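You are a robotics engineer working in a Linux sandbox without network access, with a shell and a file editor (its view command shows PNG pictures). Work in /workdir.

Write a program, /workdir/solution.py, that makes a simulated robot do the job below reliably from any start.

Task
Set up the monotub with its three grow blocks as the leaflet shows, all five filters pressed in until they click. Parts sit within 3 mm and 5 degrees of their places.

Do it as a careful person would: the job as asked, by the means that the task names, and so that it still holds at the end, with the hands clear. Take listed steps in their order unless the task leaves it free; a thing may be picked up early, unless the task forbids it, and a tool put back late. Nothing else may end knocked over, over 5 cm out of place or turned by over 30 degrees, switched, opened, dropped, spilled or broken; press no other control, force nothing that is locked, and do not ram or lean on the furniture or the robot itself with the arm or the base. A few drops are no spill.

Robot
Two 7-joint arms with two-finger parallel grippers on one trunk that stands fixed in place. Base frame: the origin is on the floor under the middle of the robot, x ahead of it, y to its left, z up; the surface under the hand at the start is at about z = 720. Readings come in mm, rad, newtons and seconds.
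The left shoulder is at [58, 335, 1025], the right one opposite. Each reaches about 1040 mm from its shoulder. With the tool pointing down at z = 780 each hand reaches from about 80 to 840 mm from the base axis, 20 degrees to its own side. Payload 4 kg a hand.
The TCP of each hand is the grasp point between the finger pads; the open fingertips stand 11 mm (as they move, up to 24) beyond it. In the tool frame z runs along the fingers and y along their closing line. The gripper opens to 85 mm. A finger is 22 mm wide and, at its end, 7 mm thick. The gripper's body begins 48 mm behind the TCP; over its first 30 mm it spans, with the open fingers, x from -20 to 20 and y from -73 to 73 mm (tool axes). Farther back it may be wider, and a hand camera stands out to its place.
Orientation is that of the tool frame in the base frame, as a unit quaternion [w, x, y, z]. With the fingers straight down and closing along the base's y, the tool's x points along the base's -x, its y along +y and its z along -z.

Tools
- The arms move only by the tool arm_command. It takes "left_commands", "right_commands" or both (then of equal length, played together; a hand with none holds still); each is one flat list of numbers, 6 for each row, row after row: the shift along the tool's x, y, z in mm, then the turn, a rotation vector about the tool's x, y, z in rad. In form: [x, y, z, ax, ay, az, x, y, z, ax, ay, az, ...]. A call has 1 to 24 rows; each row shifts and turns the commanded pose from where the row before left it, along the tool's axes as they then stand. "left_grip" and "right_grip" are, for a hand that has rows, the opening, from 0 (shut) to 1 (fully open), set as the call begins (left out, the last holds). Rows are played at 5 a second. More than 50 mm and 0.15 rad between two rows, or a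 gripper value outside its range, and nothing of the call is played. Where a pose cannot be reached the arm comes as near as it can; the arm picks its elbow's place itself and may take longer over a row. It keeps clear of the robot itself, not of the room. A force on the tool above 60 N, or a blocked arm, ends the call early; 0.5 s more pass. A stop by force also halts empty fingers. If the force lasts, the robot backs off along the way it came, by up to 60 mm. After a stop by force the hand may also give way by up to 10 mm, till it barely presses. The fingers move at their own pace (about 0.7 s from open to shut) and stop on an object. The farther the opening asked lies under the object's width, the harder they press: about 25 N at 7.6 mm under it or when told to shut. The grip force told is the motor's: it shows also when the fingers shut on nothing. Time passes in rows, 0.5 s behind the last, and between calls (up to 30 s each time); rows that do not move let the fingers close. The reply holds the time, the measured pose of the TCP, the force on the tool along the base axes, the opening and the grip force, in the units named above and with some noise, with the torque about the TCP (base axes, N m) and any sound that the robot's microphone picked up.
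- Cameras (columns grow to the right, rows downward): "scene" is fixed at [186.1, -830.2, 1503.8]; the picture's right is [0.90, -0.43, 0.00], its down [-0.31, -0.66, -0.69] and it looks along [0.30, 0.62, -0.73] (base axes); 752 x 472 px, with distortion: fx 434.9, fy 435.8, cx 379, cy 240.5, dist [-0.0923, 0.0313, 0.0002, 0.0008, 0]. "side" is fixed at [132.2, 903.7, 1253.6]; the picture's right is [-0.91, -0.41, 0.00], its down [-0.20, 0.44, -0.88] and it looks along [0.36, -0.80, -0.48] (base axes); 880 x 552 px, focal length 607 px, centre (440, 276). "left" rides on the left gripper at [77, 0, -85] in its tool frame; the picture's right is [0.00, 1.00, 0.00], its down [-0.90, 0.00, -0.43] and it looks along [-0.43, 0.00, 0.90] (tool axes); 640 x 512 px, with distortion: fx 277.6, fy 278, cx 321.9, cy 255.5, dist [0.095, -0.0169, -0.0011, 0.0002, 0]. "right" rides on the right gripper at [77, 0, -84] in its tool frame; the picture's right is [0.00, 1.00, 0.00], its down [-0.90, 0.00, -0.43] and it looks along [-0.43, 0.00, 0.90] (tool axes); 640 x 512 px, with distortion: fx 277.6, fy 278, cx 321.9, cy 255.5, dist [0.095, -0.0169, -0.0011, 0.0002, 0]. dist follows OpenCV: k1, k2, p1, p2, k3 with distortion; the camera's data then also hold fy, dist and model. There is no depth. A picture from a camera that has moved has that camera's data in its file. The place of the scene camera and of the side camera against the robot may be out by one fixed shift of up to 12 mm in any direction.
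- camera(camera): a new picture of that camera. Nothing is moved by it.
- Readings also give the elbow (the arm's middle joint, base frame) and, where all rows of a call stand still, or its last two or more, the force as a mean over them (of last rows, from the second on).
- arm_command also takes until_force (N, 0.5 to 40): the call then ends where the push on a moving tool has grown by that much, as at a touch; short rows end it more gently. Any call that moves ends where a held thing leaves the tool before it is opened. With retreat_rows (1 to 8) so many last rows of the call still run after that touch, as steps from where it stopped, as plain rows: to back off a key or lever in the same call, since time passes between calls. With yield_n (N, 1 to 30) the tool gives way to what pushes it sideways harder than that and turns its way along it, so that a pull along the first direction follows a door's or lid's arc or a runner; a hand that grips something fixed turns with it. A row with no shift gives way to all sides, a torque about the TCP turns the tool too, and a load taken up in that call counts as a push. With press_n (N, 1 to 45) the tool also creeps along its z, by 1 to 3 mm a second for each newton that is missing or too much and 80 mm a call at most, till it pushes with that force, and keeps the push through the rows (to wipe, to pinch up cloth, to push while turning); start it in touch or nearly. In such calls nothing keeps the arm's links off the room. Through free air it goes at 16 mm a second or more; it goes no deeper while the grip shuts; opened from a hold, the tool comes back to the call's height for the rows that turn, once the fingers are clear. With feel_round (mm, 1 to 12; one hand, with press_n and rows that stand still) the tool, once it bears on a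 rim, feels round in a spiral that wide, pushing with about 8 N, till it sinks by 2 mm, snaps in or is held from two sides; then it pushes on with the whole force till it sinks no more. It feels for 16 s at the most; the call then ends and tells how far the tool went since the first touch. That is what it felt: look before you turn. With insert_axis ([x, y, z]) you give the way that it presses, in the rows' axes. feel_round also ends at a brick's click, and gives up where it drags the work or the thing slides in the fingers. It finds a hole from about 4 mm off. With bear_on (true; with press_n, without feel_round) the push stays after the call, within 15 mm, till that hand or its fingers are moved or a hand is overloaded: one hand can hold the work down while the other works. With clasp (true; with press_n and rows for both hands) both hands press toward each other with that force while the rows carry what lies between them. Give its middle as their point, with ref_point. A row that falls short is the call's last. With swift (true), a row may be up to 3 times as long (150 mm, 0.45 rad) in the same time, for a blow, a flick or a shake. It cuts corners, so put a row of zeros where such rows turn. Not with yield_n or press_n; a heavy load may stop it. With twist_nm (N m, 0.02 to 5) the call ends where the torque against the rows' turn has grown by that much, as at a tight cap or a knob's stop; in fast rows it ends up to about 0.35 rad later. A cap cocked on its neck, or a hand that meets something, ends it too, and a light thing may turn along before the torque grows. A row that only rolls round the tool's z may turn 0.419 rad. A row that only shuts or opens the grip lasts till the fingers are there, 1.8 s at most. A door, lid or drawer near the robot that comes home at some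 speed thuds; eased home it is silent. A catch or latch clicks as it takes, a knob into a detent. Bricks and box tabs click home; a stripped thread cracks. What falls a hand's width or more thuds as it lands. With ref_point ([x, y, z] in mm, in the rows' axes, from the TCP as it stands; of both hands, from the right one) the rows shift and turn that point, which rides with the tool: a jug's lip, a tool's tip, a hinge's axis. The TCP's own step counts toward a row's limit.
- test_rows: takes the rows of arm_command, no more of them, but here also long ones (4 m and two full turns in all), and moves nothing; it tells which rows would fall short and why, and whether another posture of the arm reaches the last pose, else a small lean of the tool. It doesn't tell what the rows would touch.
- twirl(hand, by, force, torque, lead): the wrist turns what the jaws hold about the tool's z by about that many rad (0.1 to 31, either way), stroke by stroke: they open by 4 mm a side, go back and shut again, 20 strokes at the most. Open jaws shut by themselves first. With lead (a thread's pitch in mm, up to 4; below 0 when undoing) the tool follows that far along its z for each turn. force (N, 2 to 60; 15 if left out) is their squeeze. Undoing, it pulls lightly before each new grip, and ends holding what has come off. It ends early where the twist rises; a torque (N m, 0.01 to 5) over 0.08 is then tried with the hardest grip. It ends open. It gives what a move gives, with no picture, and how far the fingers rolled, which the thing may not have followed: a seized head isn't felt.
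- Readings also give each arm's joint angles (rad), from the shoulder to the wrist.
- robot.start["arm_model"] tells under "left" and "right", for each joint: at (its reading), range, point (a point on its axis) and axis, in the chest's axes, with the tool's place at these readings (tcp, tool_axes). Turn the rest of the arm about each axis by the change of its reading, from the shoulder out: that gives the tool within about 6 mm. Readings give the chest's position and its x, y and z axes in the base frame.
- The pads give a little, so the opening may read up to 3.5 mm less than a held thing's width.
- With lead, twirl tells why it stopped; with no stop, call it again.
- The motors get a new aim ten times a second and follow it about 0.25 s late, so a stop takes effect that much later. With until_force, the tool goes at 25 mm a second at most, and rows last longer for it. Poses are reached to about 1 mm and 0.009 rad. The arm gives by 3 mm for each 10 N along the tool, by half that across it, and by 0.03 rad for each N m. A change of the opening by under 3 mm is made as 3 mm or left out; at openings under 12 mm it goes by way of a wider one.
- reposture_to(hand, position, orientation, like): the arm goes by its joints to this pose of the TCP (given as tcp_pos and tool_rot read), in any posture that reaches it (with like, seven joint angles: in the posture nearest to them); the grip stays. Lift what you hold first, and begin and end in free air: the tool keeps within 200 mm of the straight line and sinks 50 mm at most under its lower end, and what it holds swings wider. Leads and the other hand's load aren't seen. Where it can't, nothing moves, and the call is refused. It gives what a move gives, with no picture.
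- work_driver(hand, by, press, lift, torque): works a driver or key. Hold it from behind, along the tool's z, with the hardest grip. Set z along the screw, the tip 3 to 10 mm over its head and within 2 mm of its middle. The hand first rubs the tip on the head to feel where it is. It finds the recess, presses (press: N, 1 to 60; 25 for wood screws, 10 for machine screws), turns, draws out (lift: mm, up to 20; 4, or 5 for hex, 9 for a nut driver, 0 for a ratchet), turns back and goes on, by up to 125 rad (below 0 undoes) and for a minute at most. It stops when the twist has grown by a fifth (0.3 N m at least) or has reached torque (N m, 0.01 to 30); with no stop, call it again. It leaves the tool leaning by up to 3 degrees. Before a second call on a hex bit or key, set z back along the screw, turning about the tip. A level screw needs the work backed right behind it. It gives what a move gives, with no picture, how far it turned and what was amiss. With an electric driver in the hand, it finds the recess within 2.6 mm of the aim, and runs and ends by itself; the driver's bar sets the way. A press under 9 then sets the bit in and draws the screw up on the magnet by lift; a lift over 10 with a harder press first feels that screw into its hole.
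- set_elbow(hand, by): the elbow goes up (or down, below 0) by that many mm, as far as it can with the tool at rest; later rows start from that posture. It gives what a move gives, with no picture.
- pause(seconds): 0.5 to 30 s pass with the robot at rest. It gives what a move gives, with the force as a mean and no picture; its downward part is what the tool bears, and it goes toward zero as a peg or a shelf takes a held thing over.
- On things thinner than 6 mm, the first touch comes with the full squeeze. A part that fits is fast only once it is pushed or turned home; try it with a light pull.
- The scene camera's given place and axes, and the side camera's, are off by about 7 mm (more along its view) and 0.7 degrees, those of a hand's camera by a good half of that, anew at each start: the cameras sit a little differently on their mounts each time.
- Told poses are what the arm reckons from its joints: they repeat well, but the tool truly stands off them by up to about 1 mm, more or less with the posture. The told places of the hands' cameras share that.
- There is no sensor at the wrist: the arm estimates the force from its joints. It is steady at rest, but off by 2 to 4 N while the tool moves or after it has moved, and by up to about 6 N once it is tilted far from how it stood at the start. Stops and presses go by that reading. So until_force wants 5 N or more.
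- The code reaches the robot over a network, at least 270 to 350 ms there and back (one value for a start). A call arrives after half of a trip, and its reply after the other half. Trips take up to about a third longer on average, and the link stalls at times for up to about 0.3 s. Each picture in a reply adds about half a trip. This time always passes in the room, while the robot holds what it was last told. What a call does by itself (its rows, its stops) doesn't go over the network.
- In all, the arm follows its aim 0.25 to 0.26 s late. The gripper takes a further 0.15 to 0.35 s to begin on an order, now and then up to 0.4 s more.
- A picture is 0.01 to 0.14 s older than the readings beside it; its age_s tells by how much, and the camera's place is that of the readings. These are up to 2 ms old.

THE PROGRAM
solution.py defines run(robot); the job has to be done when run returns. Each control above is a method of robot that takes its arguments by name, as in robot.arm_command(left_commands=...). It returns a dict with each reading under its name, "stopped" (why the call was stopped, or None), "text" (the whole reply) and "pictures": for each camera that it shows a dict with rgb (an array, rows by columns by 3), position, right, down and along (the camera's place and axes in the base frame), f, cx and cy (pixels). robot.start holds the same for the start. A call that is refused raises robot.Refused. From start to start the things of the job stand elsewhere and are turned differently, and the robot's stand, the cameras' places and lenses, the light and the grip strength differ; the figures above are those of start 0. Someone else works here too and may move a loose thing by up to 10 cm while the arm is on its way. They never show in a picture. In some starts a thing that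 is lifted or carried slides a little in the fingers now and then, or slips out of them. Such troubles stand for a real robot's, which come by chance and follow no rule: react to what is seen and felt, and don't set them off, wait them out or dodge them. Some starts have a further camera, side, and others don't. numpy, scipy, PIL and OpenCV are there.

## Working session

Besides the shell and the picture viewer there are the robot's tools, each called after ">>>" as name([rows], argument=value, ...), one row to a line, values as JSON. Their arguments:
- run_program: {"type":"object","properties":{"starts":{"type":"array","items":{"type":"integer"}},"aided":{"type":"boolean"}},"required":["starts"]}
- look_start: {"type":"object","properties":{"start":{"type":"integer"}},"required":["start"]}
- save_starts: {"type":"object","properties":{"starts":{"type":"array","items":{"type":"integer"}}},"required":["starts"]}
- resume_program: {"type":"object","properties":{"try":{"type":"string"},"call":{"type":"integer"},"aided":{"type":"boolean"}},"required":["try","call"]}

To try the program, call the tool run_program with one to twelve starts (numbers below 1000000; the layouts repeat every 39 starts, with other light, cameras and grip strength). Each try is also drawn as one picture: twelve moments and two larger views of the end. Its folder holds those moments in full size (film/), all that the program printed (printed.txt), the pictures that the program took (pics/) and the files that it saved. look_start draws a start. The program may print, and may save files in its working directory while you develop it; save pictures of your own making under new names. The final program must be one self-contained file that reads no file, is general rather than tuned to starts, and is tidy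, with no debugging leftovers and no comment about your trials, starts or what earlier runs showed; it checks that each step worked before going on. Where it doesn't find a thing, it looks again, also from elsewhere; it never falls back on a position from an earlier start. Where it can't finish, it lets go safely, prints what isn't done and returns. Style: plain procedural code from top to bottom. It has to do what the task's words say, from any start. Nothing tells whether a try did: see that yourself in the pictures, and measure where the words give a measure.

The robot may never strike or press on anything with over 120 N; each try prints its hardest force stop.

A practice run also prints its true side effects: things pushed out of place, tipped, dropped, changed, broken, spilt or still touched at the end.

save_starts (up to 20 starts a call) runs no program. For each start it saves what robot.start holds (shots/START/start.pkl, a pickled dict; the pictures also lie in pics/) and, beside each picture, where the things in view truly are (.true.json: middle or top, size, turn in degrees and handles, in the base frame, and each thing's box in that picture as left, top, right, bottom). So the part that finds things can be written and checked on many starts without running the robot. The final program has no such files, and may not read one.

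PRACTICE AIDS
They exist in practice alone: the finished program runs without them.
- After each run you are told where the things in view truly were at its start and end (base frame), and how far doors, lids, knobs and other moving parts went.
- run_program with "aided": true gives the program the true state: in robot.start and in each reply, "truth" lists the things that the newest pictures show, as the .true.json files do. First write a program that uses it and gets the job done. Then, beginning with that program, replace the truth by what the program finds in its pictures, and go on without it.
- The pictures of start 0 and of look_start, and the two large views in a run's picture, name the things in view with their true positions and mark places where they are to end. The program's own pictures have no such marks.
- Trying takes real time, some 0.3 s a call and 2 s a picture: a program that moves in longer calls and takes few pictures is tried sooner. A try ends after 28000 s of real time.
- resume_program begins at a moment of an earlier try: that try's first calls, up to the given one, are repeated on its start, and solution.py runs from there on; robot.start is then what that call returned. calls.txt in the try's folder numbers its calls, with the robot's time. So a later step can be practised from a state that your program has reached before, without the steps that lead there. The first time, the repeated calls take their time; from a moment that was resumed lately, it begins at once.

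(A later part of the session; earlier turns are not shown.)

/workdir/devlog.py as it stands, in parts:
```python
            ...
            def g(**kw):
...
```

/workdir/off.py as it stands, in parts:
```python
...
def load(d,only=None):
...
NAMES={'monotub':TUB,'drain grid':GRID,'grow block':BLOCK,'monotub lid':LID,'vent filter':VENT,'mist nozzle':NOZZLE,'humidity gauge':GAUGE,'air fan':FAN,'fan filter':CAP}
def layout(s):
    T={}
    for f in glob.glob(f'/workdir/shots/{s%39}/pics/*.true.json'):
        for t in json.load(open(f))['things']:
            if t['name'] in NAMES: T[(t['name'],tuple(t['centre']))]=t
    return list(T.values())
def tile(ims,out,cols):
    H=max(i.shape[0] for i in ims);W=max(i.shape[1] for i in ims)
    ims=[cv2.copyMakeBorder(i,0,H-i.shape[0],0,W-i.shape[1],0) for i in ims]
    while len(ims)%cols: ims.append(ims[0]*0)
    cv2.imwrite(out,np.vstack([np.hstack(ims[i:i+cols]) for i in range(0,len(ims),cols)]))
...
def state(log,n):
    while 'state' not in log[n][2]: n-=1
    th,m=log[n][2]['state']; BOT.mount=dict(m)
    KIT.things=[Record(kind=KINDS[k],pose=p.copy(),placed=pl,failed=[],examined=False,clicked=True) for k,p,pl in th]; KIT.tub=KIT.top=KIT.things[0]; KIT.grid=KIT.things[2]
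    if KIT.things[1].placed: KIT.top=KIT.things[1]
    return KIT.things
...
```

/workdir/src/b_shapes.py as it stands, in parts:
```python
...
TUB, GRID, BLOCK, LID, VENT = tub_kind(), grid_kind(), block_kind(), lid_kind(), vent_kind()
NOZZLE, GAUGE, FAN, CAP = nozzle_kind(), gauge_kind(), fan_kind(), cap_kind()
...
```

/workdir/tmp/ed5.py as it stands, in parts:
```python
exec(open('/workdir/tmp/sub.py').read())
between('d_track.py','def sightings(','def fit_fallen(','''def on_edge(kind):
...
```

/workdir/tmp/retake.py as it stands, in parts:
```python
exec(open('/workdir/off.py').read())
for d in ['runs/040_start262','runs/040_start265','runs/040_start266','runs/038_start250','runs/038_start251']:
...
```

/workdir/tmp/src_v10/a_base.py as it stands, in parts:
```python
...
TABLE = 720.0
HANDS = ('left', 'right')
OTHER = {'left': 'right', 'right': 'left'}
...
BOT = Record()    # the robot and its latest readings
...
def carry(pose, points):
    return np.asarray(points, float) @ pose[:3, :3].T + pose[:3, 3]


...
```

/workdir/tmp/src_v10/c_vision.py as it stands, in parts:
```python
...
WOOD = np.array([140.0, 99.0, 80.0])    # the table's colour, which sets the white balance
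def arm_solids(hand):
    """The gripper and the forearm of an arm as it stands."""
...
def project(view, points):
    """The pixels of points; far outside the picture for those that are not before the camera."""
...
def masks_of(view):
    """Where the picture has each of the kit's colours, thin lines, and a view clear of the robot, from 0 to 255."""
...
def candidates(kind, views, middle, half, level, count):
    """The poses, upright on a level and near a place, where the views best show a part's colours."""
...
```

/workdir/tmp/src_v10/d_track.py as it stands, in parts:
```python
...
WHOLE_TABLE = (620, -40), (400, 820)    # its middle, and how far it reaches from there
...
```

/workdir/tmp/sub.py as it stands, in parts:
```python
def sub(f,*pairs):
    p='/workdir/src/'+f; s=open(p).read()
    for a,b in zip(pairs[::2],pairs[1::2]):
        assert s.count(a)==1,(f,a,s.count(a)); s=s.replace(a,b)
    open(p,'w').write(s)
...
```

```bash
cd /workdir && sed -n 1,200p src/d_track.py
```

```text
# ---------------------------------------------------------------- keeping track of the things
# A thing has a kind and a pose. It counts as placed once it belongs to the tub and moves with it.
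# The play of a fit is given along and about three axes: those of the base, or of the tool for GRIPPED.

WHOLE_TABLE = (620, -40), (400, 820)    # its middle, and how far it reaches from there
RESTING = [10, 10, 0.01, 0.005, 0.005, 10]
FLOATING = [10, 10, 3, 0.005, 0.005, 10]
PERCHED = [5, 5, 2, 2, 2, 5]
FALLEN = [5, 5, 5, 5, 5, 5]
GRIPPED = [5, 0.5, 5, 1.5, 8, 1.5]


def known(thing):
    return thing.pose[2, 3] > 0


def lose(thing):
    """Puts a thing far under the place where it was last known to be."""
    if known(thing):
        thing.last, thing.pose = thing.pose, at(*thing.pose[:2, 3], -2000)


def loose_ones(*kinds):
    """The things that are not yet placed; with kinds, those of them that are known and of these kinds."""
    loose = [thing for thing in KIT.things if not thing.placed]
    return [thing for thing in loose if known(thing) and any(thing.kind is kind for kind in kinds)] if kinds else loose


def company(thing):
    """The things that move as one with a thing."""
    return [other for other in KIT.things if other.placed] if thing.placed else [thing]


def fit_thing(thing, pose, views, play=RESTING):
    others = np.r_[solids_of(KIT.things, *company(thing)),
                   moved_solids(pose @ inv(thing.pose), solids_of(company(thing), thing))]
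    return fit(thing.kind, pose, views, others, leeway(at(), pose, play))


def search(thing, views, middle, half):
    """The best fit of a thing that stands upright in an area, away from the others of its kind, or None."""
    level = thing.pose[2, 3] if thing.placed and thing is not KIT.tub else TABLE
    twins = [carry(other.pose, other.kind.middle) for other in KIT.things
             if other.kind is thing.kind and other is not thing]
    best = None
    for pose, score in candidates(thing.kind, views, middle, half, level, 3 + len(twins)):
        if score < 0.2 or any(norm(carry(pose, thing.kind.middle) - twin) < 30 for twin in twins):
            continue
        step = {VENT.name: 30, LID.name: 180}.get(thing.kind.name, 360)
        for yaw in range(0, 360, step):
            result = fit_thing(thing, pose @ rz(yaw), views)
            result.merit = result.share + score
            if result.merit > (best.merit if best else 0.8) and result.share > 0.35:
                best = result
    note('search', thing.kind.name, best and (show(best.pose), round(best.share, 2), round(best.merit, 2), best.count))  #D
    return best


def likest(kind, pose, other):
    """Of the poses in which a part looks as it does at a pose, the most upright and nearest to another."""
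    return min((pose @ like for like in kind.likenesses), key=lambda new: 100 * tilt_of(new) + apart(new, other)[1])


def settle(thing, pose):
    """Gives a thing a new pose, and takes its company along."""
    change = likest(thing.kind, pose, thing.pose) @ inv(thing.pose)
    for other in company(thing):
        other.pose = change @ other.pose


def trim(thing, view):
    """Corrects the height of a camera on its mount by a big thing under it, whose own height is known."""
    result = fit_thing(thing, thing.pose, [view], FLOATING)
    if result.share > 0.72 and result.count > 150 and view.tool[2, 3] < 1000 and camera_of(view)[2, 2] < -0.72:
        error = np.clip((result.pose - thing.pose)[2, 3], -1.6, 1.6)
        note('trim', view.hand, round(error, 2), round(result.share, 2), result.count)  #D
        BOT.mount[view.hand] = inv(view.tool) @ raised(camera_of(view), -error / 2)


def best_near(attempt, pose, enough, radii):
    """An attempt at a fit from a pose or, if that is not good enough, a clearly better one from round about."""
    fits = [attempt(pose)]
    for radius in radii:
        if max(some.share for some in fits) < enough:
            fits += [attempt(shifted(pose, (*radius * side, 0))) for side in spokes(8)]
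    return max(fits, key=lambda some: some.share - min(apart(some.pose, pose)[0], 5) / 100)


def fit_near(thing, views, enough=0.8):
    return best_near(lambda pose: fit_thing(thing, pose, views), thing.pose, enough, [3.5])


def fit_filled_tub(pose, views, radii=()):
    """Fits the tub together with what is in it, as its rim may show little and its thin edges look alike."""
    parts = [(inv(KIT.tub.pose) @ thing.pose, thing.kind) for thing in company(KIT.tub)]
    whole = Record(middle=TUB.middle, edges=np.concatenate([moved_edges(local, kind.edges) for local, kind in parts]),
                   solids=np.concatenate([moved_solids(local, kind.solids) for local, kind in parts[1:]]))
    others = solids_of(loose_ones())
    return best_near(lambda start: fit(whole, start, views, others, leeway(at(), start, RESTING)), pose, 0.75, radii)


def measure_contents(view):
    """Measures anew where the grid and the blocks are that have been placed in the tub."""
    for thing in company(KIT.tub):
        if thing.kind is GRID or thing.kind is BLOCK:
            thing.pose = fit_near(thing, [view], 0.9).pose
            note('CONTENT', thing.kind.name, show(inv(KIT.tub.pose) @ thing.pose))  #D


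def locate(thing, views):
    """Finds a thing again at or near its place. Returns the share of its edges that bear it out, 0 if too few."""
    result = fit_near(thing, views)
    note('locate', thing.kind.name, show(inv(thing.pose) @ result.pose), round(result.share, 2), result.count)  #D
    if result.share < thing.kind.sure + 0.05 and tilt_of(thing.pose) < 5:
        other = search(thing, views, thing.pose[:2, 3], (130, 130))
        if other and other.share > result.share:
            result = other
    if thing is KIT.tub and KIT.grid.placed:
        found = likest(TUB, result.pose, thing.pose)
        starts = [thing.pose] + [found] * int(apart(found, thing.pose)[0] > 5)
        whole = max((fit_filled_tub(start, views, (5, 10)) for start in starts), key=lambda some: some.share)
        if apart(whole.pose, found)[0] > 2 and whole.share > 0.45:
            result = fit_thing(thing, whole.pose, views)
            note('SORTED', show(inv(found) @ result.pose), round(whole.share, 2), round(result.share, 2))  #D
        result.share = min(result.share, whole.share + 0.2)
    if result.share < 0.4:
        return 0
    settle(thing, result.pose)
    if thing is KIT.top and len(views) == 1:
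        trim(thing, views[0])
        settle(thing, fit_thing(thing, thing.pose, views).pose)
    return result.share


def find_in_hand(thing, view):
    """Finds how a held thing sits in the fingers, where it may have slid or swung. Tells whether it did."""
    def attempt(pose, *reaches):
        return fit(thing.kind, pose, [view], solids_of([]), leeway(view.tool, pose, GRIPPED), *reaches)
    result = attempt(view.tool @ inv(thing.grip))
    if result.share < thing.kind.sure + 0.03:
        slides = [at(x, 0, z) @ about((0, 0, 10), ry(angle))
                  for x, z, angle in product((-6, 0, 6), (0, 6, 12, 18), range(-40, 41, 8))]
        rough = [attempt(view.tool @ slide @ inv(thing.grip), (5, 3, 2)) for slide in slides]
        rough.sort(key=lambda some: -some.share)
        slid = max((attempt(some.pose) for some in rough[:5]), key=lambda some: some.share)
        result = slid if slid.share > result.share + 0.1 else result
    note('in hand', thing.kind.name, show(inv(view.tool) @ result.pose @ thing.grip), round(result.share, 2), result.count)  #D
    if result.share < thing.kind.sure - 0.15:
        return False
    thing.pose, thing.grip = result.pose, inv(result.pose) @ view.tool
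    return True


def on_edge(kind):
    """What the pictures show of a small part that stands on its edge."""
    half = kind.edges[:, 0, 1].max()
    return Record(radius=kind.radius, period=180, middle=half * UP,
                  patches=[(kind.patches[0][0], [half], slab(kind.middle[2], 0.9 * half))])


def sightings(thing, views):
    """The likeliest places for the middle of a lost thing, at any height; less so where it was sought in vain."""
    others, found, places = solids_of(KIT.things, thing), [], []
    kinds = [thing.kind] if thing.kind.radius > 50 else [thing.kind, on_edge(thing.kind)]
    for kind, level in product(kinds, range(0, 140, 33)):
        for pose, score in candidates(kind, views, *WHOLE_TABLE, TABLE + level, 15):
            outside = max(distances(pose[None, :3, 3], KIT.area)[0], 0)
            score -= norm((pose - thing.pose)[:2, 3]) / 1200 + level / 2000 + outside / 300
            score -= sum(norm(pose[:2, 3] - place[:2]) < 45 for place in thing.sought) / 8
            found.append((score, carry(pose, kind.middle)))
    for _, place in sorted(found, key=lambda some: -some[0]):
        if distances(place[None], others)[0] > 0 and all(norm((place - other)[:2]) > 45 for other in places):
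            places.append(place)
    note('sightings', [(round(float(a), 2), b.round()) for a, b in sorted(found, key=lambda some: -some[0])[:6]], np.round(places[:3]).tolist())  #D
    return places[:3]


def fit_fallen(thing, views, place):
    """The best fit, in any attitude, of a thing near a place. A block's top is told by its speckles."""
    others, fits, starts = solids_of(KIT.things, thing), [], list(tumbles(thing.kind, views, place))
    if norm(carry(thing.last, thing.kind.middle) - place) < 45:
        starts.append((thing.last, max(score for _, score in starts)))
    for (pose, score), yaw in product(starts, (0, 180) if thing.kind is LID else (0,)):
        result = fit_thing(thing, pose @ rz(yaw), views, FALLEN)
        result.merit = result.share + score / 2
        if distances(carry(result.pose, thing.kind.middle[None]), others)[0] > 0:
            fits.append(result)
        note('tumble', show(result.pose), round(result.share, 2), round(float(score), 2))  #D
    fallen = max(fits, key=lambda result: result.merit, default=None)
    upright = search(thing, views, place[:2], (60, 60))
    best = max(filter(None, (fallen, upright)), key=lambda result: result.share, default=None)
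    if best and thing.kind is BLOCK:
        fits = [fit_thing(thing, best.pose @ about(BLOCK.middle, ry(roll) @ rz(yaw)), views, FALLEN)
                for roll, yaw in product(range(0, 360, 90), (0, 180))]
        for result in fits:
            pattern = speckles(result.pose, views, others)
            match = 0.35 if pattern is None else max([0] + [pattern @ other for other in KIT.speckles])
            result.merit = result.share + match / 2
            note('speckles', show(result.pose), round(result.share, 2), pattern is not None and (np.array(KIT.speckles) @ pattern).round(2))  #D
        best = max(fits, key=lambda result: result.merit - tilt_of(result.pose) / 1e4)
```

```bash
cd /workdir && sed -n 1,75p src/c_vision.py; sed -n 165,215p src/c_vision.py; cat off.py | head -70
```

```text
# ---------------------------------------------------------------- pictures

MOUNT = np.array([[0, -0.9028, -0.43, 76.85], [1, 0, 0, 0], [0, -0.43, 0.9028, -84.8], [0, 0, 0, 1]])
WOOD = np.array([140.0, 99.0, 80.0])    # the table's colour, which sets the white balance


def arm_solids(hand):
    """The gripper and the forearm of an arm as it stands."""
    tool, elbow = BOT.tool[hand], np.array(BOT.reply[hand + '_elbow'])
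    along = unit(wrist_of(tool) - elbow)
    forearm = at(*elbow) @ rz(heading(along)) @ ry(angle_of(along[2]))
    return np.r_[moved_solids(tool, gripper_solids(width_of(hand))),
                 moved_solids(forearm, [drum(55, -50, FOREARM + 50)])]


def view_of(hand, picture):
    """A hand camera's picture with the pose of the tool and what of the robot may be in the way."""
    axes = np.array([picture['right'], picture['down'], picture['along']]).T
    BOT.tool[hand][:3, :3] = Rotation.from_matrix(axes @ MOUNT[:3, :3].T).as_matrix()
    image = cv2.GaussianBlur(picture['rgb'].astype(np.float32), (0, 0), 0.6)
    some = image[::4, ::4].reshape(-1, 3) + 2
    red, green = np.log(some[:, :2] / some[:, 2:]).T
    wood = (red > 0.3) & (red < 0.85) & (green > 0.15 * red) & (green < 0.55 * red) & (some[:, 0] > 70)
    if wood.mean() > 0.04:
        BOT.gain[hand] = WOOD / np.median(some[wood], axis=0)
    lens = np.array([[picture['f'], 0, picture['cx']], [0, picture['fy'], picture['cy']], [0, 0, 1]])
    own = moved_solids(BOT.tool[hand], gripper_solids(width_of(hand) - 1)[:-1])
    return Record(hand=hand, tool=BOT.tool[hand].copy(), lens=lens, dist=np.array(picture['dist'], float),
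                  image=image * np.float32(BOT.gain[hand]), robot=np.r_[own, arm_solids(OTHER[hand])], masks={})


def look(hand):
    return view_of(hand, BOT.robot.camera(camera=hand)['pictures'][hand])


def camera_of(view):
    return view.tool @ BOT.mount[view.hand]


def project(view, points):
    """The pixels of points; far outside the picture for those that are not before the camera."""
    local = carry(inv(camera_of(view)), points)
    x, y = np.moveaxis(np.clip(local[..., :2] / np.maximum(local[..., 2:], 1e-3), -1.3, 1.3), -1, 0)
    k1, k2, p1, p2, k3 = view.dist
    r = x * x + y * y
    gain = 1 + r * (k1 + r * (k2 + r * k3))
    bent = np.stack([x * gain + 2 * p1 * x * y + p2 * (r + 2 * x * x),
                     y * gain + 2 * p2 * x * y + p1 * (r + 2 * y * y)], axis=-1)
    return bent * view.lens.diagonal()[:2] + view.lens[:2, 2]


def sample(image, pixels, method=cv2.INTER_LINEAR):
    return cv2.remap(image, pixels.astype(np.float32), None, method)


def masks_of(view):
    """Where the picture has each of the kit's colours, thin lines, and a view clear of the robot, from 0 to 255."""
    if not view.masks:
        r, g, b = np.moveaxis(view.image + 2, -1, 0)
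        red, green = np.log(r / b), np.log(g / b)
        grey = (np.abs(red - 0.05) < 0.3) & (np.abs(green) < 0.25)
        bright = np.log(g)
        slope = np.hypot(cv2.Sobel(bright, -1, 1, 0), cv2.Sobel(bright, -1, 0, 1))
        masks = {'blue': red < -0.35, 'green': g > 1.2 * np.maximum(r, b), 'grey': grey,
                 'orange': (red > np.interp(r, (155, 190), (0.88, 0.58))) & (green < 0.6 * red) & (r > 60),
                 'yellow': (green > 0.4) & (green > 0.7 * red) & (r > g),
                 'dark': (g < 85) & (np.abs(red) < 0.28), 'white': grey & (g > 150),
                 'cream': (green > 0.58 * red - 0.05) & (red > -0.08) & (g > 125 - 200 * np.clip(red, 0, 0.3)),
                 'line': np.clip(slope / 0.5, 0, 1)}
        view.masks = {name: np.uint8(255 * mask) for name, mask in masks.items()}
        height, width = g.shape
        pixels = np.mgrid[3.5:height:8, 3.5:width:8][::-1].reshape(2, -1).T
        rays = cv2.undistortPoints(pixels[:, None].copy(), view.lens, view.dist)[:, 0]
        camera = camera_of(view)
        hidden = screened(carry(camera, np.c_[rays, np.ones(len(rays))] * 700), camera[:3, 3], view.robot)
                normal += lever.T @ (lever * weights[:, None])
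                pull += lever.T @ (weights * offsets)
                borne.append(weights * (1 + (offsets / (0.3 * reach)) ** 2) * (np.abs(offsets) < 0.9))
        change += np.linalg.solve(normal, pull)
    borne = np.concatenate(borne)
    return Record(pose=nudged(frame, change) @ inv(middle), share=borne.sum() / (len(borne) + 4), count=len(borne))


# ---------------------------------------------------------------- searching by colour

def candidates(kind, views, middle, half, level, count):
    """The poses, upright on a level and near a place, where the views best show a part's colours."""
    cell = 4.0 if kind.radius > 100 else 2.0
    size = int(kind.radius / cell) + 6
    xs, ys = (np.arange(-h - size * cell, h + size * cell, cell) + m for m, h in zip(middle, half))
    plan = np.stack(np.meshgrid(xs, ys, indexing='ij'), axis=-1)
    maps = []
    for colour, heights, _ in kind.patches:
        total = seen = 0
        for view in views:
            pixels = [project(view, np.insert(plan, 2, level + z, axis=2)) for z in heights]
            clear = np.min([masked(view, 'clear', some) for some in pixels], axis=0)
            total = total + clear * (2 * np.min([masked(view, colour, some) for some in pixels], axis=0) - 1)
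            seen = seen + clear
        maps.append(total / np.maximum(seen + 0.3, 1))
    stencil = np.mgrid[-size:size + 1, -size:size + 1].transpose(1, 2, 0) * cell
    yaws = np.arange(0, max(kind.period, 1), 4 if kind.radius > 100 else 6 if kind.radius > 50 else 15)
    scores = np.zeros((len(yaws), len(xs) - 2 * size, len(ys) - 2 * size), np.float32)
    for score, yaw in zip(scores, yaws):
        for evidence, (_, _, shape) in zip(maps, kind.patches):
            depth = shape(stencil @ rz(yaw)[:2, :2])
            inside, around = depth < -0.5, (depth > 1) & (depth < 4 * cell)
            inside = inside * np.where(depth > -4 * cell, 1, 0.2)
            weights = np.float32(inside / inside.sum() - around / around.sum())
            score += cv2.filter2D(evidence, -1, weights)[size:-size, size:-size] / (2 * len(maps))
    plan, found = plan[size:-size, size:-size], []
    while len(found) < count and scores.max() > 0.08:
        k, i, j = np.unravel_index(scores.argmax(), scores.shape)
        found.append((at(*plan[i, j], level) @ rz(yaws[k]), scores[k, i, j]))
        scores[:, norm(plan - plan[i, j], axis=-1) < 20 + kind.radius / 5] = 0
    return found


def filling(clouds, view, mask):
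    """How well each cloud of points fills a mask: its points lie within, and what is round it does not."""
    pixels, ways = project(view, clouds), spokes(12)
    rim = np.take_along_axis(pixels, (pixels @ ways.T).argmax(axis=1)[..., None], axis=1)
    within = sample(mask, pixels).mean(axis=1) + sample(mask, rim - 3 * ways).mean(axis=1)
    return within / 2 - sample(mask, rim + 4 * ways).mean(axis=1) / 2


"""offline helpers"""
import sys, os, glob, pickle, json, time
import numpy as np, cv2
src=''.join(open(f).read() for f in sorted(glob.glob('/workdir/src/*.py')))
exec(compile(src,'src','exec'))
np.set_printoptions(precision=2,suppress=True,linewidth=220)
def note(*a): print(*a)
def reset(start):
    BOT.tool={}; BOT.heard=''; BOT.gain={h:np.ones(3) for h in HANDS}; BOT.mount={h:MOUNT.copy() for h in HANDS}; keep(start)
def load(d,only=None):
    log=pickle.load(open(d+'/log.pkl','rb')); reset(log[0][2])
    files={c:sorted(glob.glob(f'{d}/pics/*_{c}.png')) for c in HANDS}; idx={c:0 for c in HANDS}; out=[]; truth={}
    for n,(name,kw,r) in enumerate(log):
        if 'left_tcp_pos' in r: keep(r)
        for c,p in r['pictures'].items():
            if c not in HANDS or idx[c]>=len(files[c]): continue
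            f=files[c][idx[c]]; idx[c]+=1
            if only is not None and n not in only: continue
            p=dict(p,rgb=cv2.imread(f)[:,:,::-1]); v=view_of(c,p); v.file=f; v.call=n; v.truth=r.get('truth'); v.reply=BOT.reply; out.append(v)
    return out,log
NAMES={'monotub':TUB,'drain grid':GRID,'grow block':BLOCK,'monotub lid':LID,'vent filter':VENT,'mist nozzle':NOZZLE,'humidity gauge':GAUGE,'air fan':FAN,'fan filter':CAP}
def layout(s):
    T={}
    for f in glob.glob(f'/workdir/shots/{s%39}/pics/*.true.json'):
        for t in json.load(open(f))['things']:
            if t['name'] in NAMES: T[(t['name'],tuple(t['centre']))]=t
    return list(T.values())
def tile(ims,out,cols):
    H=max(i.shape[0] for i in ims);W=max(i.shape[1] for i in ims)
    ims=[cv2.copyMakeBorder(i,0,H-i.shape[0],0,W-i.shape[1],0) for i in ims]
    while len(ims)%cols: ims.append(ims[0]*0)
    cv2.imwrite(out,np.vstack([np.hstack(ims[i:i+cols]) for i in range(0,len(ims),cols)]))
def draw(v,things,z=1.,crop=None,size=None,pads=False,others=None):
    sets=[seen_edges(v,t.kind,t.pose,solids_of(others or things,t)) for t in things]+([moved_edges(v.tool,PAD_STRIPS)] if pads else [])
    E=np.concatenate(sets); im=np.clip(v.image[:,:,::-1]*1.15,0,255).astype(np.uint8); lo=np.zeros(2); hi=np.array([640,512.])
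    if len(E):
        uv=project(v,E[:,0]); o,w,_=compare(v,E,1.5)
        if crop: lo=np.maximum(uv.min(0)-crop,0); hi=np.minimum(uv.max(0)+crop,hi); z=size/max(hi-lo)
    im=cv2.warpAffine(im,np.array([[z,0,-lo[0]*z],[0,z,-lo[1]*z]]),tuple(((hi-lo)*z).astype(int)),flags=cv2.INTER_CUBIC)
    if len(E):
        for q,ww in zip(uv,w): cv2.circle(im,tuple(np.round((q-lo)*z*8).astype(int)),9,(0,255,0) if ww>0.2 else (0,0,255),-1,cv2.LINE_AA,3)
    return im
def show(T): return f'{T[:3,3].round(1)} {Rotation.from_matrix(T[:3,:3]).as_euler("ZYX",degrees=True).round(1)}'
def truth_pose(t):
    k=NAMES[t['name']]; c=t['centre']
    return at(c[0],c[1],t['foot_top_z'][0])@rz(t['yaw'])
def match(kind,pose,T):
    c=[t for t in T if NAMES[t['name']] is kind]
    t=min(c,key=lambda t:norm(np.array(t['centre'][:2])-pose[:2,3])); P=truth_pose(t)
    per=kind.period or 1e-6
    return pose[:3,3]-P[:3,3],(heading(pose[:3,0])-t['yaw']+per/2)%per-per/2
KINDS={k.name:k for k in NAMES.values()}
def state(log,n):
    while 'state' not in log[n][2]: n-=1
    th,m=log[n][2]['state']; BOT.mount=dict(m)
    KIT.things=[Record(kind=KINDS[k],pose=p.copy(),placed=pl,failed=[],examined=False,clicked=True) for k,p,pl in th]; KIT.tub=KIT.top=KIT.things[0]; KIT.grid=KIT.things[2]
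    if KIT.things[1].placed: KIT.top=KIT.things[1]
    return KIT.things
def overlay(d,calls,out='tmp/a.png',cols=2,z=1.2):
    views,log=load(d,set(calls)); ims=[]
    for v in views:
        th=state(log,min(v.call+1,len(log)-1)); ims.append(draw(v,[t for t in th if t.pose[2,3]>0],z))
    tile(ims,out,cols)
def tail(d,pat='',skip='search|survey'):
    import re
    for l in open(d+'/log.txt'):
        if re.search(pat,l) and not re.search(skip,l): print(l.rstrip()[:170])
```

```bash
cd /workdir && export OPENBLAS_NUM_THREADS=1 && cat > tmp/v296.py <<'E'
exec(open('/workdir/off.py').read())
views,log=load('runs/048_start296',set(range(0,15)))
state(log,41)
ims=[]
for v in views:
    for P in ([397,149,738],[326,212,738],[363,-283,738]):
        uv=project(v,np.array([P],float))[0]
        if 15<uv[0]<625 and 15<uv[1]<497:
            x,y=int(uv[0]),int(uv[1])
            im=cv2.copyMakeBorder(np.clip(v.image[:,:,::-1],0,255).astype(np.uint8),30,30,30,30,0)[y:y+60,x:x+60]
            m=cv2.copyMakeBorder(masks_of(v)['orange'],30,30,30,30,0)[y:y+60,x:x+60]
            t=cv2.resize(np.hstack([im,np.dstack([m]*3)]),None,fx=2.5,fy=2.5,interpolation=0)
            cv2.putText(t,f'{v.call} {v.hand} {P[1]}',(2,12),0,0.45,(0,255,0),1); ims.append(t)
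    print(v.call,v.hand,BOT.gain[v.hand])
tile(ims,'tmp/a.png',4)
for pose,score in candidates(VENT,views,*WHOLE_TABLE,TABLE,10): print(pose[:2,3],round(float(score),2))
E
python3 tmp/v296.py; grep -n "VENT = \|'orange'" src/b_shapes.py
```

```text
0 right [1.13 1.19 1.25]
0 left [0.82 0.87 0.92]
3 left [0.82 0.87 0.92]
4 right [1.13 1.19 1.25]
6 left [0.82 0.87 0.92]
7 right [1.13 1.19 1.25]
9 left [0.82 0.87 0.92]
10 right [1.13 1.19 1.25]
12 left [0.82 0.87 0.92]
14 right [1.13 1.19 1.25]
[ 364. -280.] 0.73
[ 382. -338.] 0.71
[336. 204.] 0.33
[406. 148.] 0.29
[ 710. -782.] 0.24
[712. 724.] 0.22
[ 844. -728.] 0.22
[ 990. -732.] 0.15
[348. 226.] 0.15
[ 930. -730.] 0.15
234:                   [('orange', [13, 24], union(slab(9, 18.5, (5.2, 0)), slab(9, 10, (-6, 0))))],
270:TUB, GRID, BLOCK, LID, VENT = tub_kind(), grid_kind(), block_kind(), lid_kind(), vent_kind()
```

View /workdir/tmp/a.png

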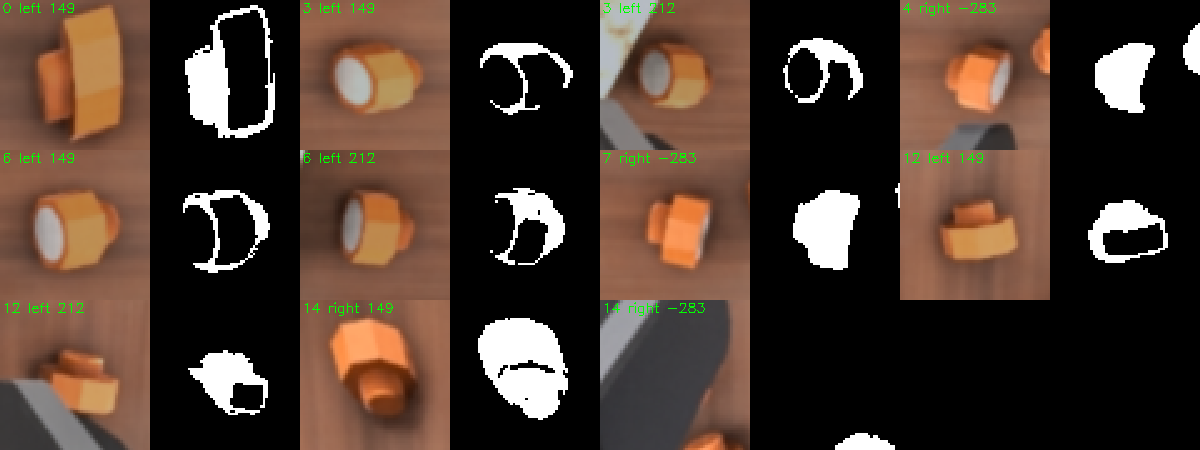

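```bash
cd /workdir && export OPENBLAS_NUM_THREADS=1 && ls -d runs/*/log.pkl | wc -l; ls shots | wc -l; df -h /workdir | tail -1; grep -n -A1 "kind_of\|patches\|'yellow'\|'green'\|'cream'\|'dark'\|'white'\|'blue'\|'line'\|'grey'" src/b_shapes.py | cut -c1-170; cat > tmp/gains.py <<'E'
exec(open('/workdir/off.py').read())
seen={}
for d in sorted(glob.glob('runs/*')):
    s=int(d.split('start')[-1])
    out=[]
    for c in HANDS:
        fs=sorted(glob.glob(f'{d}/pics/*_{c}.png'))
        if len(fs)<3: break
        im=cv2.imread(fs[2])[:,:,::-1].astype(np.float32)
        some=im[::4,::4].reshape(-1,3)+2
        red,green=np.log(some[:,:2]/some[:,2:]).T
        wood=(red>0.3)&(red<0.85)&(green>0.15*red)&(green<0.55*red)&(some[:,0]>70)
        out.append(WOOD/np.median(some[wood],axis=0))
    if len(out)==2: seen[s]=(d,out)
rows=sorted([(g[0],s,h,g,d) for s,(d,o) in seen.items() for h,g in zip(HANDS,o)],key=lambda r:r[0])
print(len(rows))
for r in rows[:14]+rows[-8:]: print(r[1:],os.path.exists(r[4]+'/log.pkl'))
print(np.percentile([r[0] for r in rows],[1,5,25,50,75,95,99]))
E
python3 tmp/gains.py
```

```text
244
44
/dev/vda        252G   16G   66G  20% /
143:# Besides its edges and solids a kind of part has patches: the colour, the heights and the plan of
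144-# what a picture shows of it. Its likenesses are the turns that leave it as it is, and its period is
--
168:def kind_of(name, period, edges, solids, patches, sure=0.62, likenesses=None):
169-    edges = np.concatenate(edges)
170:    return Record(name=name, period=period, edges=edges, solids=np.array(solids), patches=patches, sure=sure,
171-                  likenesses=likenesses or [rz(yaw) for yaw in range(0, 360, period or 15)],
--
189:    patches = [('line', [130], band(slab(144, 99), 3.5)), ('dark', [92], grommets), ('grey', [6, 124], slab(145, 100))]
190:    return kind_of('tub', 180, edges, solids, patches, 0.48)
191-
--
199:    return kind_of('drain grid', 180, edges,
200-                   [box(137, 92, 0, 8)] + [box(3, 25, 7, 40, (x, 0)) for x in (-41.4, 41.4)],
201:                   [('dark', [7], slab(137, 92))], 0.53)
202-
--
208:    return kind_of('grow block', 180, edges, [box(27.5, 65, 0, 59.5)], [('cream', [8, 52], slab(27.5, 65))], 0.72)
209-
--
223:    return kind_of('lid', 360, edges, solids, [('blue', [14], slab(151, 106))], 0.55)
224-
--
232:    return kind_of('vent filter', 360, [moved_edges(axis, edge) for edge in edges],
233-                   moved_solids(axis, [drum(18.5, -3.85, 14.3, count=8), drum(10.8, -14.5, 0)]),
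--
242:    return kind_of('mist nozzle', 0, edges, [drum(10.3, 1, 14), drum(14.8, 13.4, 29), drum(6, 29, 44)],
243:                   [('green', [15, 27], disc(15))])
244-
--
249:    return kind_of('humidity gauge', 0, edges, [drum(19.5, 1, 13), drum(25, 12.3, 25)],
250:                   [('grey', [14, 24], disc(25)), ('white', [25], band(disc(22.5), 3))])
251-
--
259:    return kind_of('fan', 90, edges, [box(25, 25, 0, 12)] + walls,
260:                   [('dark', [4, 22], slab(25, 25)), ('white', [16], disc(8.5))], 0.54)
261-
--
266:    return kind_of('fan filter', 0, edges, [drum(20.3, 0, 6), drum(24.9, 5, 17.5)],
267:                   [('yellow', [17], band(disc(22.5), 3)), ('white', [18], disc(20))])
268-
322
(233, 'left', array([0.73, 0.73, 0.73]), 'runs/032_start233') True
(296, 'left', array([0.74, 0.78, 0.82]), 'runs/048_start296') True
(8, 'left', array([0.77, 0.74, 0.71]), 'runs/036_start8') True
(298, 'left', array([0.77, 0.76, 0.73]), 'runs/047_start298') False
(246, 'left', array([0.78, 0.74, 0.73]), 'runs/033_start246') True
(269, 'right', array([0.79, 0.74, 0.73]), 'runs/045_start269') True
(262, 'left', array([0.79, 0.84, 0.88]), 'runs/044_start262') True
(7, 'left', array([0.81, 0.8 , 0.82]), 'runs/035_start7') True
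(195, 'left', array([0.81, 0.83, 0.92]), 'runs/028_start195') True
(199, 'left', array([0.82, 0.77, 0.79]), 'runs/028_start199') True
(234, 'left', array([0.82, 0.86, 0.91]), 'runs/032_start234') True
(242, 'right', array([0.82, 0.83, 0.87]), 'runs/033_start242') True
(283, 'right', array([0.82, 0.82, 0.81]), 'runs/046_start283') True
(295, 'right', array([0.83, 0.83, 0.83]), 'runs/047_start295') False
(103, 'right', array([1.28, 1.38, 1.43]), 'runs/027_start103') True
(49, 'right', array([1.33, 1.3 , 1.21]), 'runs/010_start49') True
(32, 'right', array([1.33, 1.32, 1.33]), 'runs/023_start32') True
(47, 'right', array([1.35, 1.39, 1.45]), 'runs/010_start47') True
(15, 'right', array([1.35, 1.34, 1.36]), 'runs/021_start15') True
(207, 'right', array([1.36, 1.3 , 1.23]), 'runs/029_start207') True
(20, 'right', array([1.37, 1.46, 1.48]), 'runs/026_start20') True
(253, 'right', array([1.41, 1.32, 1.21]), 'runs/038_start253') True
[0.77 0.83 0.93 1.01 1.09 1.22 1.35]
```

```bash
cd /workdir && export OPENBLAS_NUM_THREADS=1 && cat > tmp/colors.py <<'E'
"""colour scores at the true places against the best false ones, on the brightest and darkest starts"""
exec(open('/workdir/off.py').read())
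def note(*a): pass
if not os.path.exists('tmp/lit.pkl'):
    seen={}
    for d in sorted(glob.glob('runs/*')):
        if not os.path.exists(d+'/log.pkl') or int(d[5:8])<20: continue
        s=int(d.split('start')[-1]); out=[]
        for c in HANDS:
            fs=sorted(glob.glob(f'{d}/pics/*_{c}.png'))
            if len(fs)<5: break
            some=cv2.imread(fs[2])[::4,::4,::-1].astype(np.float32).reshape(-1,3)+2
            red,green=np.log(some[:,:2]/some[:,2:]).T
            wood=(red>0.3)&(red<0.85)&(green>0.15*red)&(green<0.55*red)&(some[:,0]>70)
            out.append((WOOD/np.median(some[wood],axis=0))[0])
        if len(out)==2: seen[s]=(d,out)
    pickle.dump(seen,open('tmp/lit.pkl','wb'))
seen=pickle.load(open('tmp/lit.pkl','rb'))
bright=sorted(seen.values(),key=lambda r:min(r[1])); dark=sorted(seen.values(),key=lambda r:-max(r[1]))
def scores(d,kinds):
    views,log=load(d,set(range(0,15))); state(log,45 if len(log)>45 else len(log)-1); T=layout(int(d.split('start')[-1])); out=''
    for kind in kinds:
        true=[np.array(t['centre'][:2]) for t in T if NAMES[t['name']] is kind]
        C=candidates(kind,views,*WHOLE_TABLE,TABLE,len(true)+2)
        hit=[max([s for p,s in C if norm(carry(p,kind.middle)[:2]-t)<6]+[0]) for t in true]
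        false=max([s for p,s in C if min(norm(carry(p,kind.middle)[:2]-t) for t in true)>40]+[0])
        out+=' %s %.2f/%.2f%s'%(kind.name.split()[-1][:4] if kind is not CAP else 'cap',min(hit),false,'!' if min(hit)<false+0.1 or min(hit)<0.35 else ' ')
    return out
if __name__=='__main__':
    part=int(sys.argv[1]); kinds=[eval(k) for k in sys.argv[2].split(',')]
    for d,g in (bright[:int(sys.argv[3])]+dark[:int(sys.argv[4])])[part::2]: print(d[5:].ljust(12),np.round(g,2),scores(d,kinds),flush=True)
E
python3 tmp/colors.py 0 VENT 0 0; time (python3 tmp/colors.py 0 VENT,CAP,NOZZLE,GAUGE,FAN,BLOCK 20 10 > tmp/c0.txt & python3 tmp/colors.py 1 VENT,CAP,NOZZLE,GAUGE,FAN,BLOCK 20 10 > tmp/c1.txt; wait); cat tmp/c0.txt tmp/c1.txt
```

```text
032_start233 [0.73 0.97]  filt 0.00/0.22! cap 0.68/0.18  nozz 0.77/0.18  gaug 0.59/0.32  fan 0.79/0.27  bloc 0.64/0.00 
036_start8   [0.77 0.87]  filt 0.53/0.22  cap 0.82/0.17  nozz 0.79/0.17  gaug 0.79/0.25  fan 0.72/0.23  bloc 0.64/0.00 
045_start269 [0.84 0.79]  filt 0.48/0.24  cap 0.80/0.18  nozz 0.76/0.18  gaug 0.74/0.24  fan 0.73/0.22  bloc 0.63/0.39 
035_start7   [0.81 0.93]  filt 0.56/0.22  cap 0.72/0.20  nozz 0.79/0.18  gaug 0.67/0.23  fan 0.71/0.28  bloc 0.74/0.00 
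028_start199 [0.82 1.09]  filt 0.49/0.22  cap 0.72/0.20  nozz 0.71/0.18  gaug 0.77/0.25  fan 0.65/0.25  bloc 0.65/0.00 
033_start242 [0.94 0.82]  filt 0.66/0.24  cap 0.75/0.17  nozz 0.78/0.19  gaug 0.75/0.24  fan 0.71/0.24  bloc 0.59/0.00 
023_start26  [0.83 1.27]  filt 0.57/0.22  cap 0.68/0.17  nozz 0.75/0.18  gaug 0.69/0.26  fan 0.63/0.27  bloc 0.58/0.47 
044_start264 [0.86 0.83]  filt 0.63/0.23  cap 0.80/0.17  nozz 0.84/0.19  gaug 0.72/0.22  fan 0.66/0.23  bloc 0.65/0.50 
045_start272 [0.89 0.85]  filt 0.44/0.22  cap 0.75/0.18  nozz 0.84/0.18  gaug 0.70/0.32  fan 0.78/0.26  bloc 0.67/0.00 
031_start223 [1.06 0.86]  filt 0.66/0.24  cap 0.73/0.19  nozz 0.83/0.19  gaug 0.72/0.27  fan 0.76/0.26  bloc 0.71/0.00 
038_start253 [1.26 1.41]  filt 0.68/0.24  cap 0.80/0.19  nozz 0.86/0.19  gaug 0.68/0.28  fan 0.74/0.22  bloc 0.70/0.00 
029_start207 [0.91 1.36]  filt 0.46/0.24  cap 0.78/0.20  nozz 0.73/0.19  gaug 0.68/0.30  fan 0.73/0.23  bloc 0.54/0.42 
023_start32  [1.03 1.33]  filt 0.45/0.24  cap 0.80/0.18  nozz 0.72/0.18  gaug 0.73/0.24  fan 0.72/0.28  bloc 0.70/0.47 
023_start26  [0.83 1.27]  filt 0.57/0.22  cap 0.68/0.17  nozz 0.75/0.18  gaug 0.69/0.26  fan 0.63/0.27  bloc 0.58/0.47 
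030_start217 [0.99 1.24]  filt 0.50/0.24  cap 0.79/0.21  nozz 0.76/0.20  gaug 0.70/0.23  fan 0.76/0.24  bloc 0.67/0.41 
048_start296 [0.74 1.  ]  filt 0.00/0.24! cap 0.75/0.19  nozz 0.76/0.19  gaug 0.72/0.25  fan 0.68/0.30  bloc 0.37/0.48!
033_start246 [0.78 0.88]  filt 0.50/0.24  cap 0.77/0.17  nozz 0.74/0.19  gaug 0.69/0.30  fan 0.78/0.23  bloc 0.71/0.00 
044_start262 [0.79 1.01]  filt 0.47/0.24  cap 0.76/0.19  nozz 0.78/0.19  gaug 0.75/0.27  fan 0.77/0.25  bloc 0.54/0.00 
028_start195 [0.81 0.94]  filt 0.41/0.24  cap 0.50/0.18  nozz 0.78/0.19  gaug 0.58/0.28  fan 0.73/0.28  bloc 0.45/0.43!
032_start234 [0.82 0.97]  filt 0.00/0.24! cap 0.77/0.25  nozz 0.77/0.19  gaug 0.58/0.28  fan 0.78/0.23  bloc 0.53/0.40 
046_start283 [0.9  0.82]  filt 0.60/0.21  cap 0.79/0.19  nozz 0.77/0.18  gaug 0.74/0.25  fan 0.79/0.23  bloc 0.72/0.00 
032_start237 [0.83 0.9 ]  filt 0.61/0.22  cap 0.73/0.19  nozz 0.79/0.18  gaug 0.77/0.28  fan 0.73/0.24  bloc 0.72/0.00 
038_start255 [0.84 0.96]  filt 0.29/0.23! cap 0.70/0.20  nozz 0.78/0.19  gaug 0.54/0.28  fan 0.76/0.32  bloc 0.71/0.42 
027_start81  [0.86 0.98]  filt 0.00/0.26! cap 0.67/0.19  nozz 0.72/0.21  gaug 0.73/0.29  fan 0.66/0.31  bloc 0.69/0.48 
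032_start239 [0.91 0.86]  filt 0.66/0.22  cap 0.80/0.19  nozz 0.80/0.19  gaug 0.69/0.22  fan 0.75/0.26  bloc 0.58/0.00 
026_start20  [1.04 1.37]  filt 0.52/0.22  cap 0.76/0.21  nozz 0.79/0.18  gaug 0.78/0.27  fan 0.76/0.24  bloc 0.68/0.00 
021_start15  [1.23 1.35]  filt 0.52/0.25  cap 0.76/0.24  nozz 0.79/0.18  gaug 0.70/0.25  fan 0.78/0.26  bloc 0.62/0.00 
027_start103 [1.21 1.28]  filt 0.00/0.26! cap 0.75/0.20  nozz 0.79/0.21  gaug 0.63/0.24  fan 0.75/0.25  bloc 0.64/0.00 
040_start266 [1.09 1.25]  filt 0.58/0.21  cap 0.81/0.17  nozz 0.79/0.19  gaug 0.76/0.24  fan 0.74/0.26  bloc 0.65/0.48 
021_start18  [0.99 1.23]  filt 0.47/0.23  cap 0.74/0.23  nozz 0.84/0.18  gaug 0.73/0.23  fan 0.75/0.25  bloc 0.46/0.48!
real	3m2.299s
user	5m48.198s
sys	0m3.347s
```

```bash
cd /workdir && export OPENBLAS_NUM_THREADS=1 && cat > tmp/v2.py <<'E'
exec(open('/workdir/off.py').read())
ims=[]
for d in ['048_start296','032_start233','032_start234','038_start255','027_start81','027_start103']:
    views,log=load('runs/'+d,set(range(0,15))); state(log,45); T=layout(int(d.split('start')[-1]))
    true=[np.array(t['centre']) for t in T if NAMES[t['name']] is VENT]
    C=candidates(VENT,views,*WHOLE_TABLE,TABLE,8)
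    hit=[max([(float(s),norm(p[:2,3]-t[:2])) for p,s in C if norm(p[:2,3]-t[:2])<15]+[(0,0)]) for t in true]
    P=true[int(np.argmin([h[0] for h in hit]))]; print(d,np.round(hit,2).tolist())
    k=0
    for v in views[2:]:
        uv=project(v,np.array([P+(0,0,12)],float))[0]
        if 15<uv[0]<625 and 15<uv[1]<497 and k<4 and masks_of(v)['clear'][int(uv[1]),int(uv[0])]>128:
            x,y=int(uv[0]),int(uv[1]); k+=1
            raw=cv2.imread(v.file)
            print('   ',v.hand,raw[y,x,::-1],v.image[y,x].round())
            im=cv2.copyMakeBorder(raw,25,25,25,25,0)[y:y+50,x:x+50]
            m=cv2.copyMakeBorder(masks_of(v)['orange'],25,25,25,25,0)[y:y+50,x:x+50]
            t=cv2.resize(np.hstack([im,np.dstack([m]*3)]),None,fx=2.5,fy=2.5,interpolation=0)
            cv2.putText(t,f'{d[9:]} {v.call} {v.hand}',(2,12),0,0.45,(0,255,0),1); ims.append(t)
    while len(ims)%4: ims.append(ims[0]*0)
tile(ims,'tmp/a.png',4)
E
python3 tmp/v2.py
```

```text
048_start296 [[0.29, 9.06], [0.33, 12.81], [0.73, 3.16], [0.71, 2.24]]
    left [255 204 122] [182. 151.  93.]
    left [255 184 101] [190. 143.  83.]
    left [255 175 102] [207. 147.  90.]
    right [165  90  46] [186. 106.  57.]
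032_start233 [[0.44, 8.06], [0.35, 5.0], [0.73, 2.0], [0.78, 0.0]]
    left [255 198 124] [188. 148.  95.]
    right [227 139  87] [190. 123.  79.]
032_start234 [[0.43, 6.0], [0.38, 4.12], [0.8, 2.0], [0.59, 4.12]]
    left [255 167  98] [212. 143.  88.]
    left [255 162  87] [208. 139.  79.]
    left [254 156  95] [232. 149.  96.]
    right [125 121 116] [125. 123. 124.]
038_start255 [[0.29, 5.39], [0.5, 4.12], [0.74, 1.41], [0.77, 1.0]]
    left [255 164  92] [215. 139.  77.]
    right [153 118 104] [165. 137. 131.]
027_start81 [[0.65, 2.24], [0.66, 2.24], [0.59, 5.83], [0.43, 7.81]]
    right [255 187 110] [191. 137.  83.]
    right [246 140  81] [241. 139.  85.]
    right [238 137  73] [192. 111.  61.]
027_start103 [[0.6, 0.0], [0.54, 3.16], [0.67, 6.0], [0.59, 1.41]]
    left [229 125  62] [267. 156.  85.]
    right [225 128  76] [258. 155.  94.]
```

View /workdir/tmp/a.png

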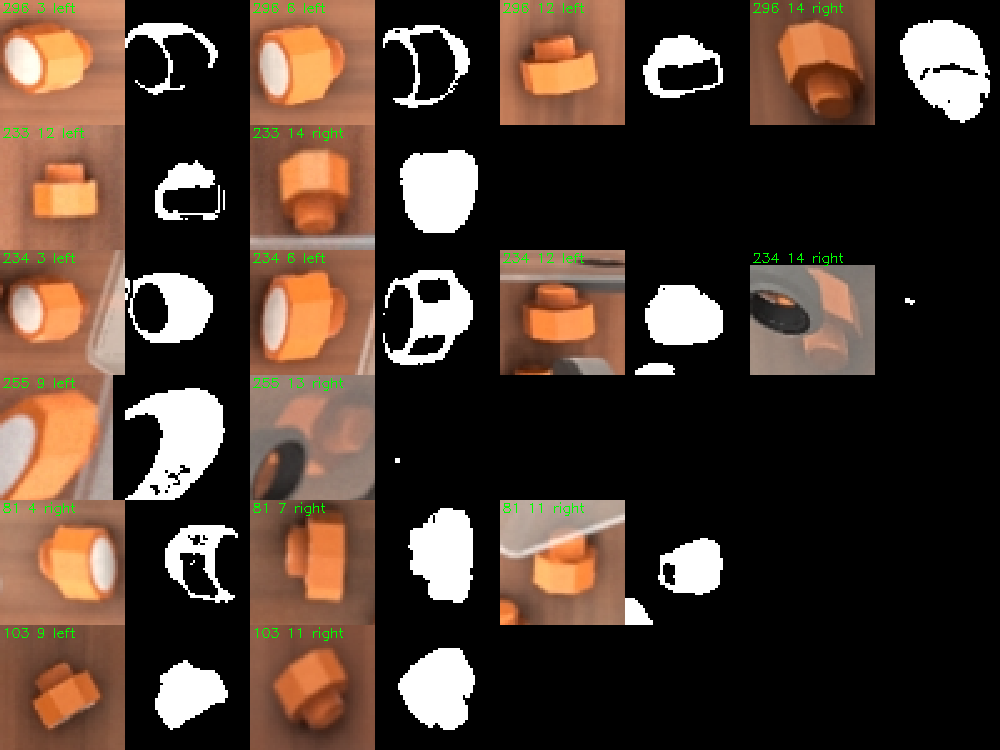

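```bash
cd /workdir && export OPENBLAS_NUM_THREADS=1 && cp -r src tmp/src_v11_pre && python3 - <<'E'
exec(open('/workdir/tmp/sub.py').read())
sub('c_vision.py',"""                  image=image * np.float32(BOT.gain[hand]), robot=np.r_[own, arm_solids(OTHER[hand])], masks={})""",
"""                  image=image * np.float32(BOT.gain[hand]), clipped=picture['rgb'] > 252, masks={},
                  robot=np.r_[own, arm_solids(OTHER[hand])])""")
sub('c_vision.py',"""        r, g, b = np.moveaxis(view.image + 2, -1, 0)
        red, green = np.log(r / b), np.log(g / b)
""","""        r, g, b = np.moveaxis(np.where(view.clipped, view.image.max(axis=2, keepdims=True), view.image) + 2, -1, 0)
        red, green = np.log(r / b), np.log(g / b)
        redder = red + 0.25 * view.clipped[..., 0]    # an overexposed colour is stronger than it shows
""")
sub('c_vision.py',"""(red > np.interp(r, (155, 190), (0.88, 0.58))) & (green < 0.6 * red) & (r > 60)""","""(redder > np.interp(r, (155, 190), (0.88, 0.58))) & (green < 0.6 * redder) & (r > 60)""")
sub('c_vision.py',"""(green > 0.7 * red) & (r > g)""","""(green > 0.7 * red) & (r >= g)""")
E
sed -i 's/-t)<6\]/-t)<9]/' tmp/colors.py; time (python3 tmp/colors.py 0 VENT,CAP,GAUGE,BLOCK 24 0 > tmp/c0.txt & python3 tmp/colors.py 1 VENT,CAP,GAUGE,BLOCK 24 0 > tmp/c1.txt; wait); cat tmp/c0.txt tmp/c1.txt
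```

```text
032_start233 [0.73 0.97]  filt 0.47/0.22  cap 0.68/0.18  gaug 0.59/0.32  bloc 0.64/0.00 
036_start8   [0.77 0.87]  filt 0.65/0.22  cap 0.82/0.17  gaug 0.79/0.25  bloc 0.64/0.00 
045_start269 [0.84 0.79]  filt 0.46/0.24  cap 0.81/0.18  gaug 0.74/0.24  bloc 0.63/0.39 
035_start7   [0.81 0.93]  filt 0.56/0.22  cap 0.71/0.20  gaug 0.67/0.23  bloc 0.74/0.00 
028_start199 [0.82 1.09]  filt 0.49/0.22  cap 0.73/0.20  gaug 0.77/0.25  bloc 0.65/0.00 
033_start242 [0.94 0.82]  filt 0.66/0.24  cap 0.75/0.17  gaug 0.75/0.24  bloc 0.59/0.00 
023_start26  [0.83 1.27]  filt 0.57/0.22  cap 0.68/0.17  gaug 0.69/0.26  bloc 0.58/0.47 
044_start264 [0.86 0.83]  filt 0.65/0.23  cap 0.80/0.17  gaug 0.72/0.22  bloc 0.65/0.50 
045_start272 [0.89 0.85]  filt 0.47/0.22  cap 0.75/0.18  gaug 0.70/0.32  bloc 0.67/0.00 
031_start223 [1.06 0.86]  filt 0.66/0.24  cap 0.73/0.19  gaug 0.72/0.27  bloc 0.71/0.00 
033_start248 [0.86 0.88]  filt 0.67/0.25  cap 0.80/0.18  gaug 0.77/0.31  bloc 0.69/0.00 
027_start87  [0.86 1.03]  filt 0.44/0.26  cap 0.76/0.21  gaug 0.76/0.23  bloc 0.63/0.42 
048_start296 [0.74 1.  ]  filt 0.56/0.24  cap 0.75/0.19  gaug 0.72/0.25  bloc 0.53/0.48!
033_start246 [0.78 0.88]  filt 0.50/0.24  cap 0.76/0.17  gaug 0.69/0.30  bloc 0.71/0.00 
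044_start262 [0.79 1.01]  filt 0.63/0.24  cap 0.76/0.19  gaug 0.75/0.27  bloc 0.69/0.00 
028_start195 [0.81 0.94]  filt 0.41/0.24  cap 0.58/0.18  gaug 0.58/0.28  bloc 0.59/0.00 
032_start234 [0.82 0.97]  filt 0.43/0.24  cap 0.77/0.25  gaug 0.58/0.28  bloc 0.71/0.00 
046_start283 [0.9  0.82]  filt 0.60/0.21  cap 0.80/0.19  gaug 0.74/0.25  bloc 0.72/0.00 
032_start237 [0.83 0.9 ]  filt 0.61/0.22  cap 0.73/0.19  gaug 0.77/0.28  bloc 0.71/0.00 
038_start255 [0.84 0.96]  filt 0.30/0.23! cap 0.70/0.20  gaug 0.54/0.28  bloc 0.71/0.42 
027_start81  [0.86 0.98]  filt 0.60/0.26  cap 0.67/0.19  gaug 0.73/0.29  bloc 0.69/0.48 
032_start239 [0.91 0.86]  filt 0.66/0.22  cap 0.80/0.19  gaug 0.69/0.21  bloc 0.58/0.00 
027_start105 [0.86 0.95]  filt 0.38/0.24  cap 0.75/0.20  gaug 0.67/0.25  bloc 0.65/0.47 
031_start227 [0.86 0.92]  filt 0.46/0.22  cap 0.79/0.17  gaug 0.77/0.24  bloc 0.65/0.00 
real	1m40.357s
user	3m14.274s
sys	0m2.808s
```

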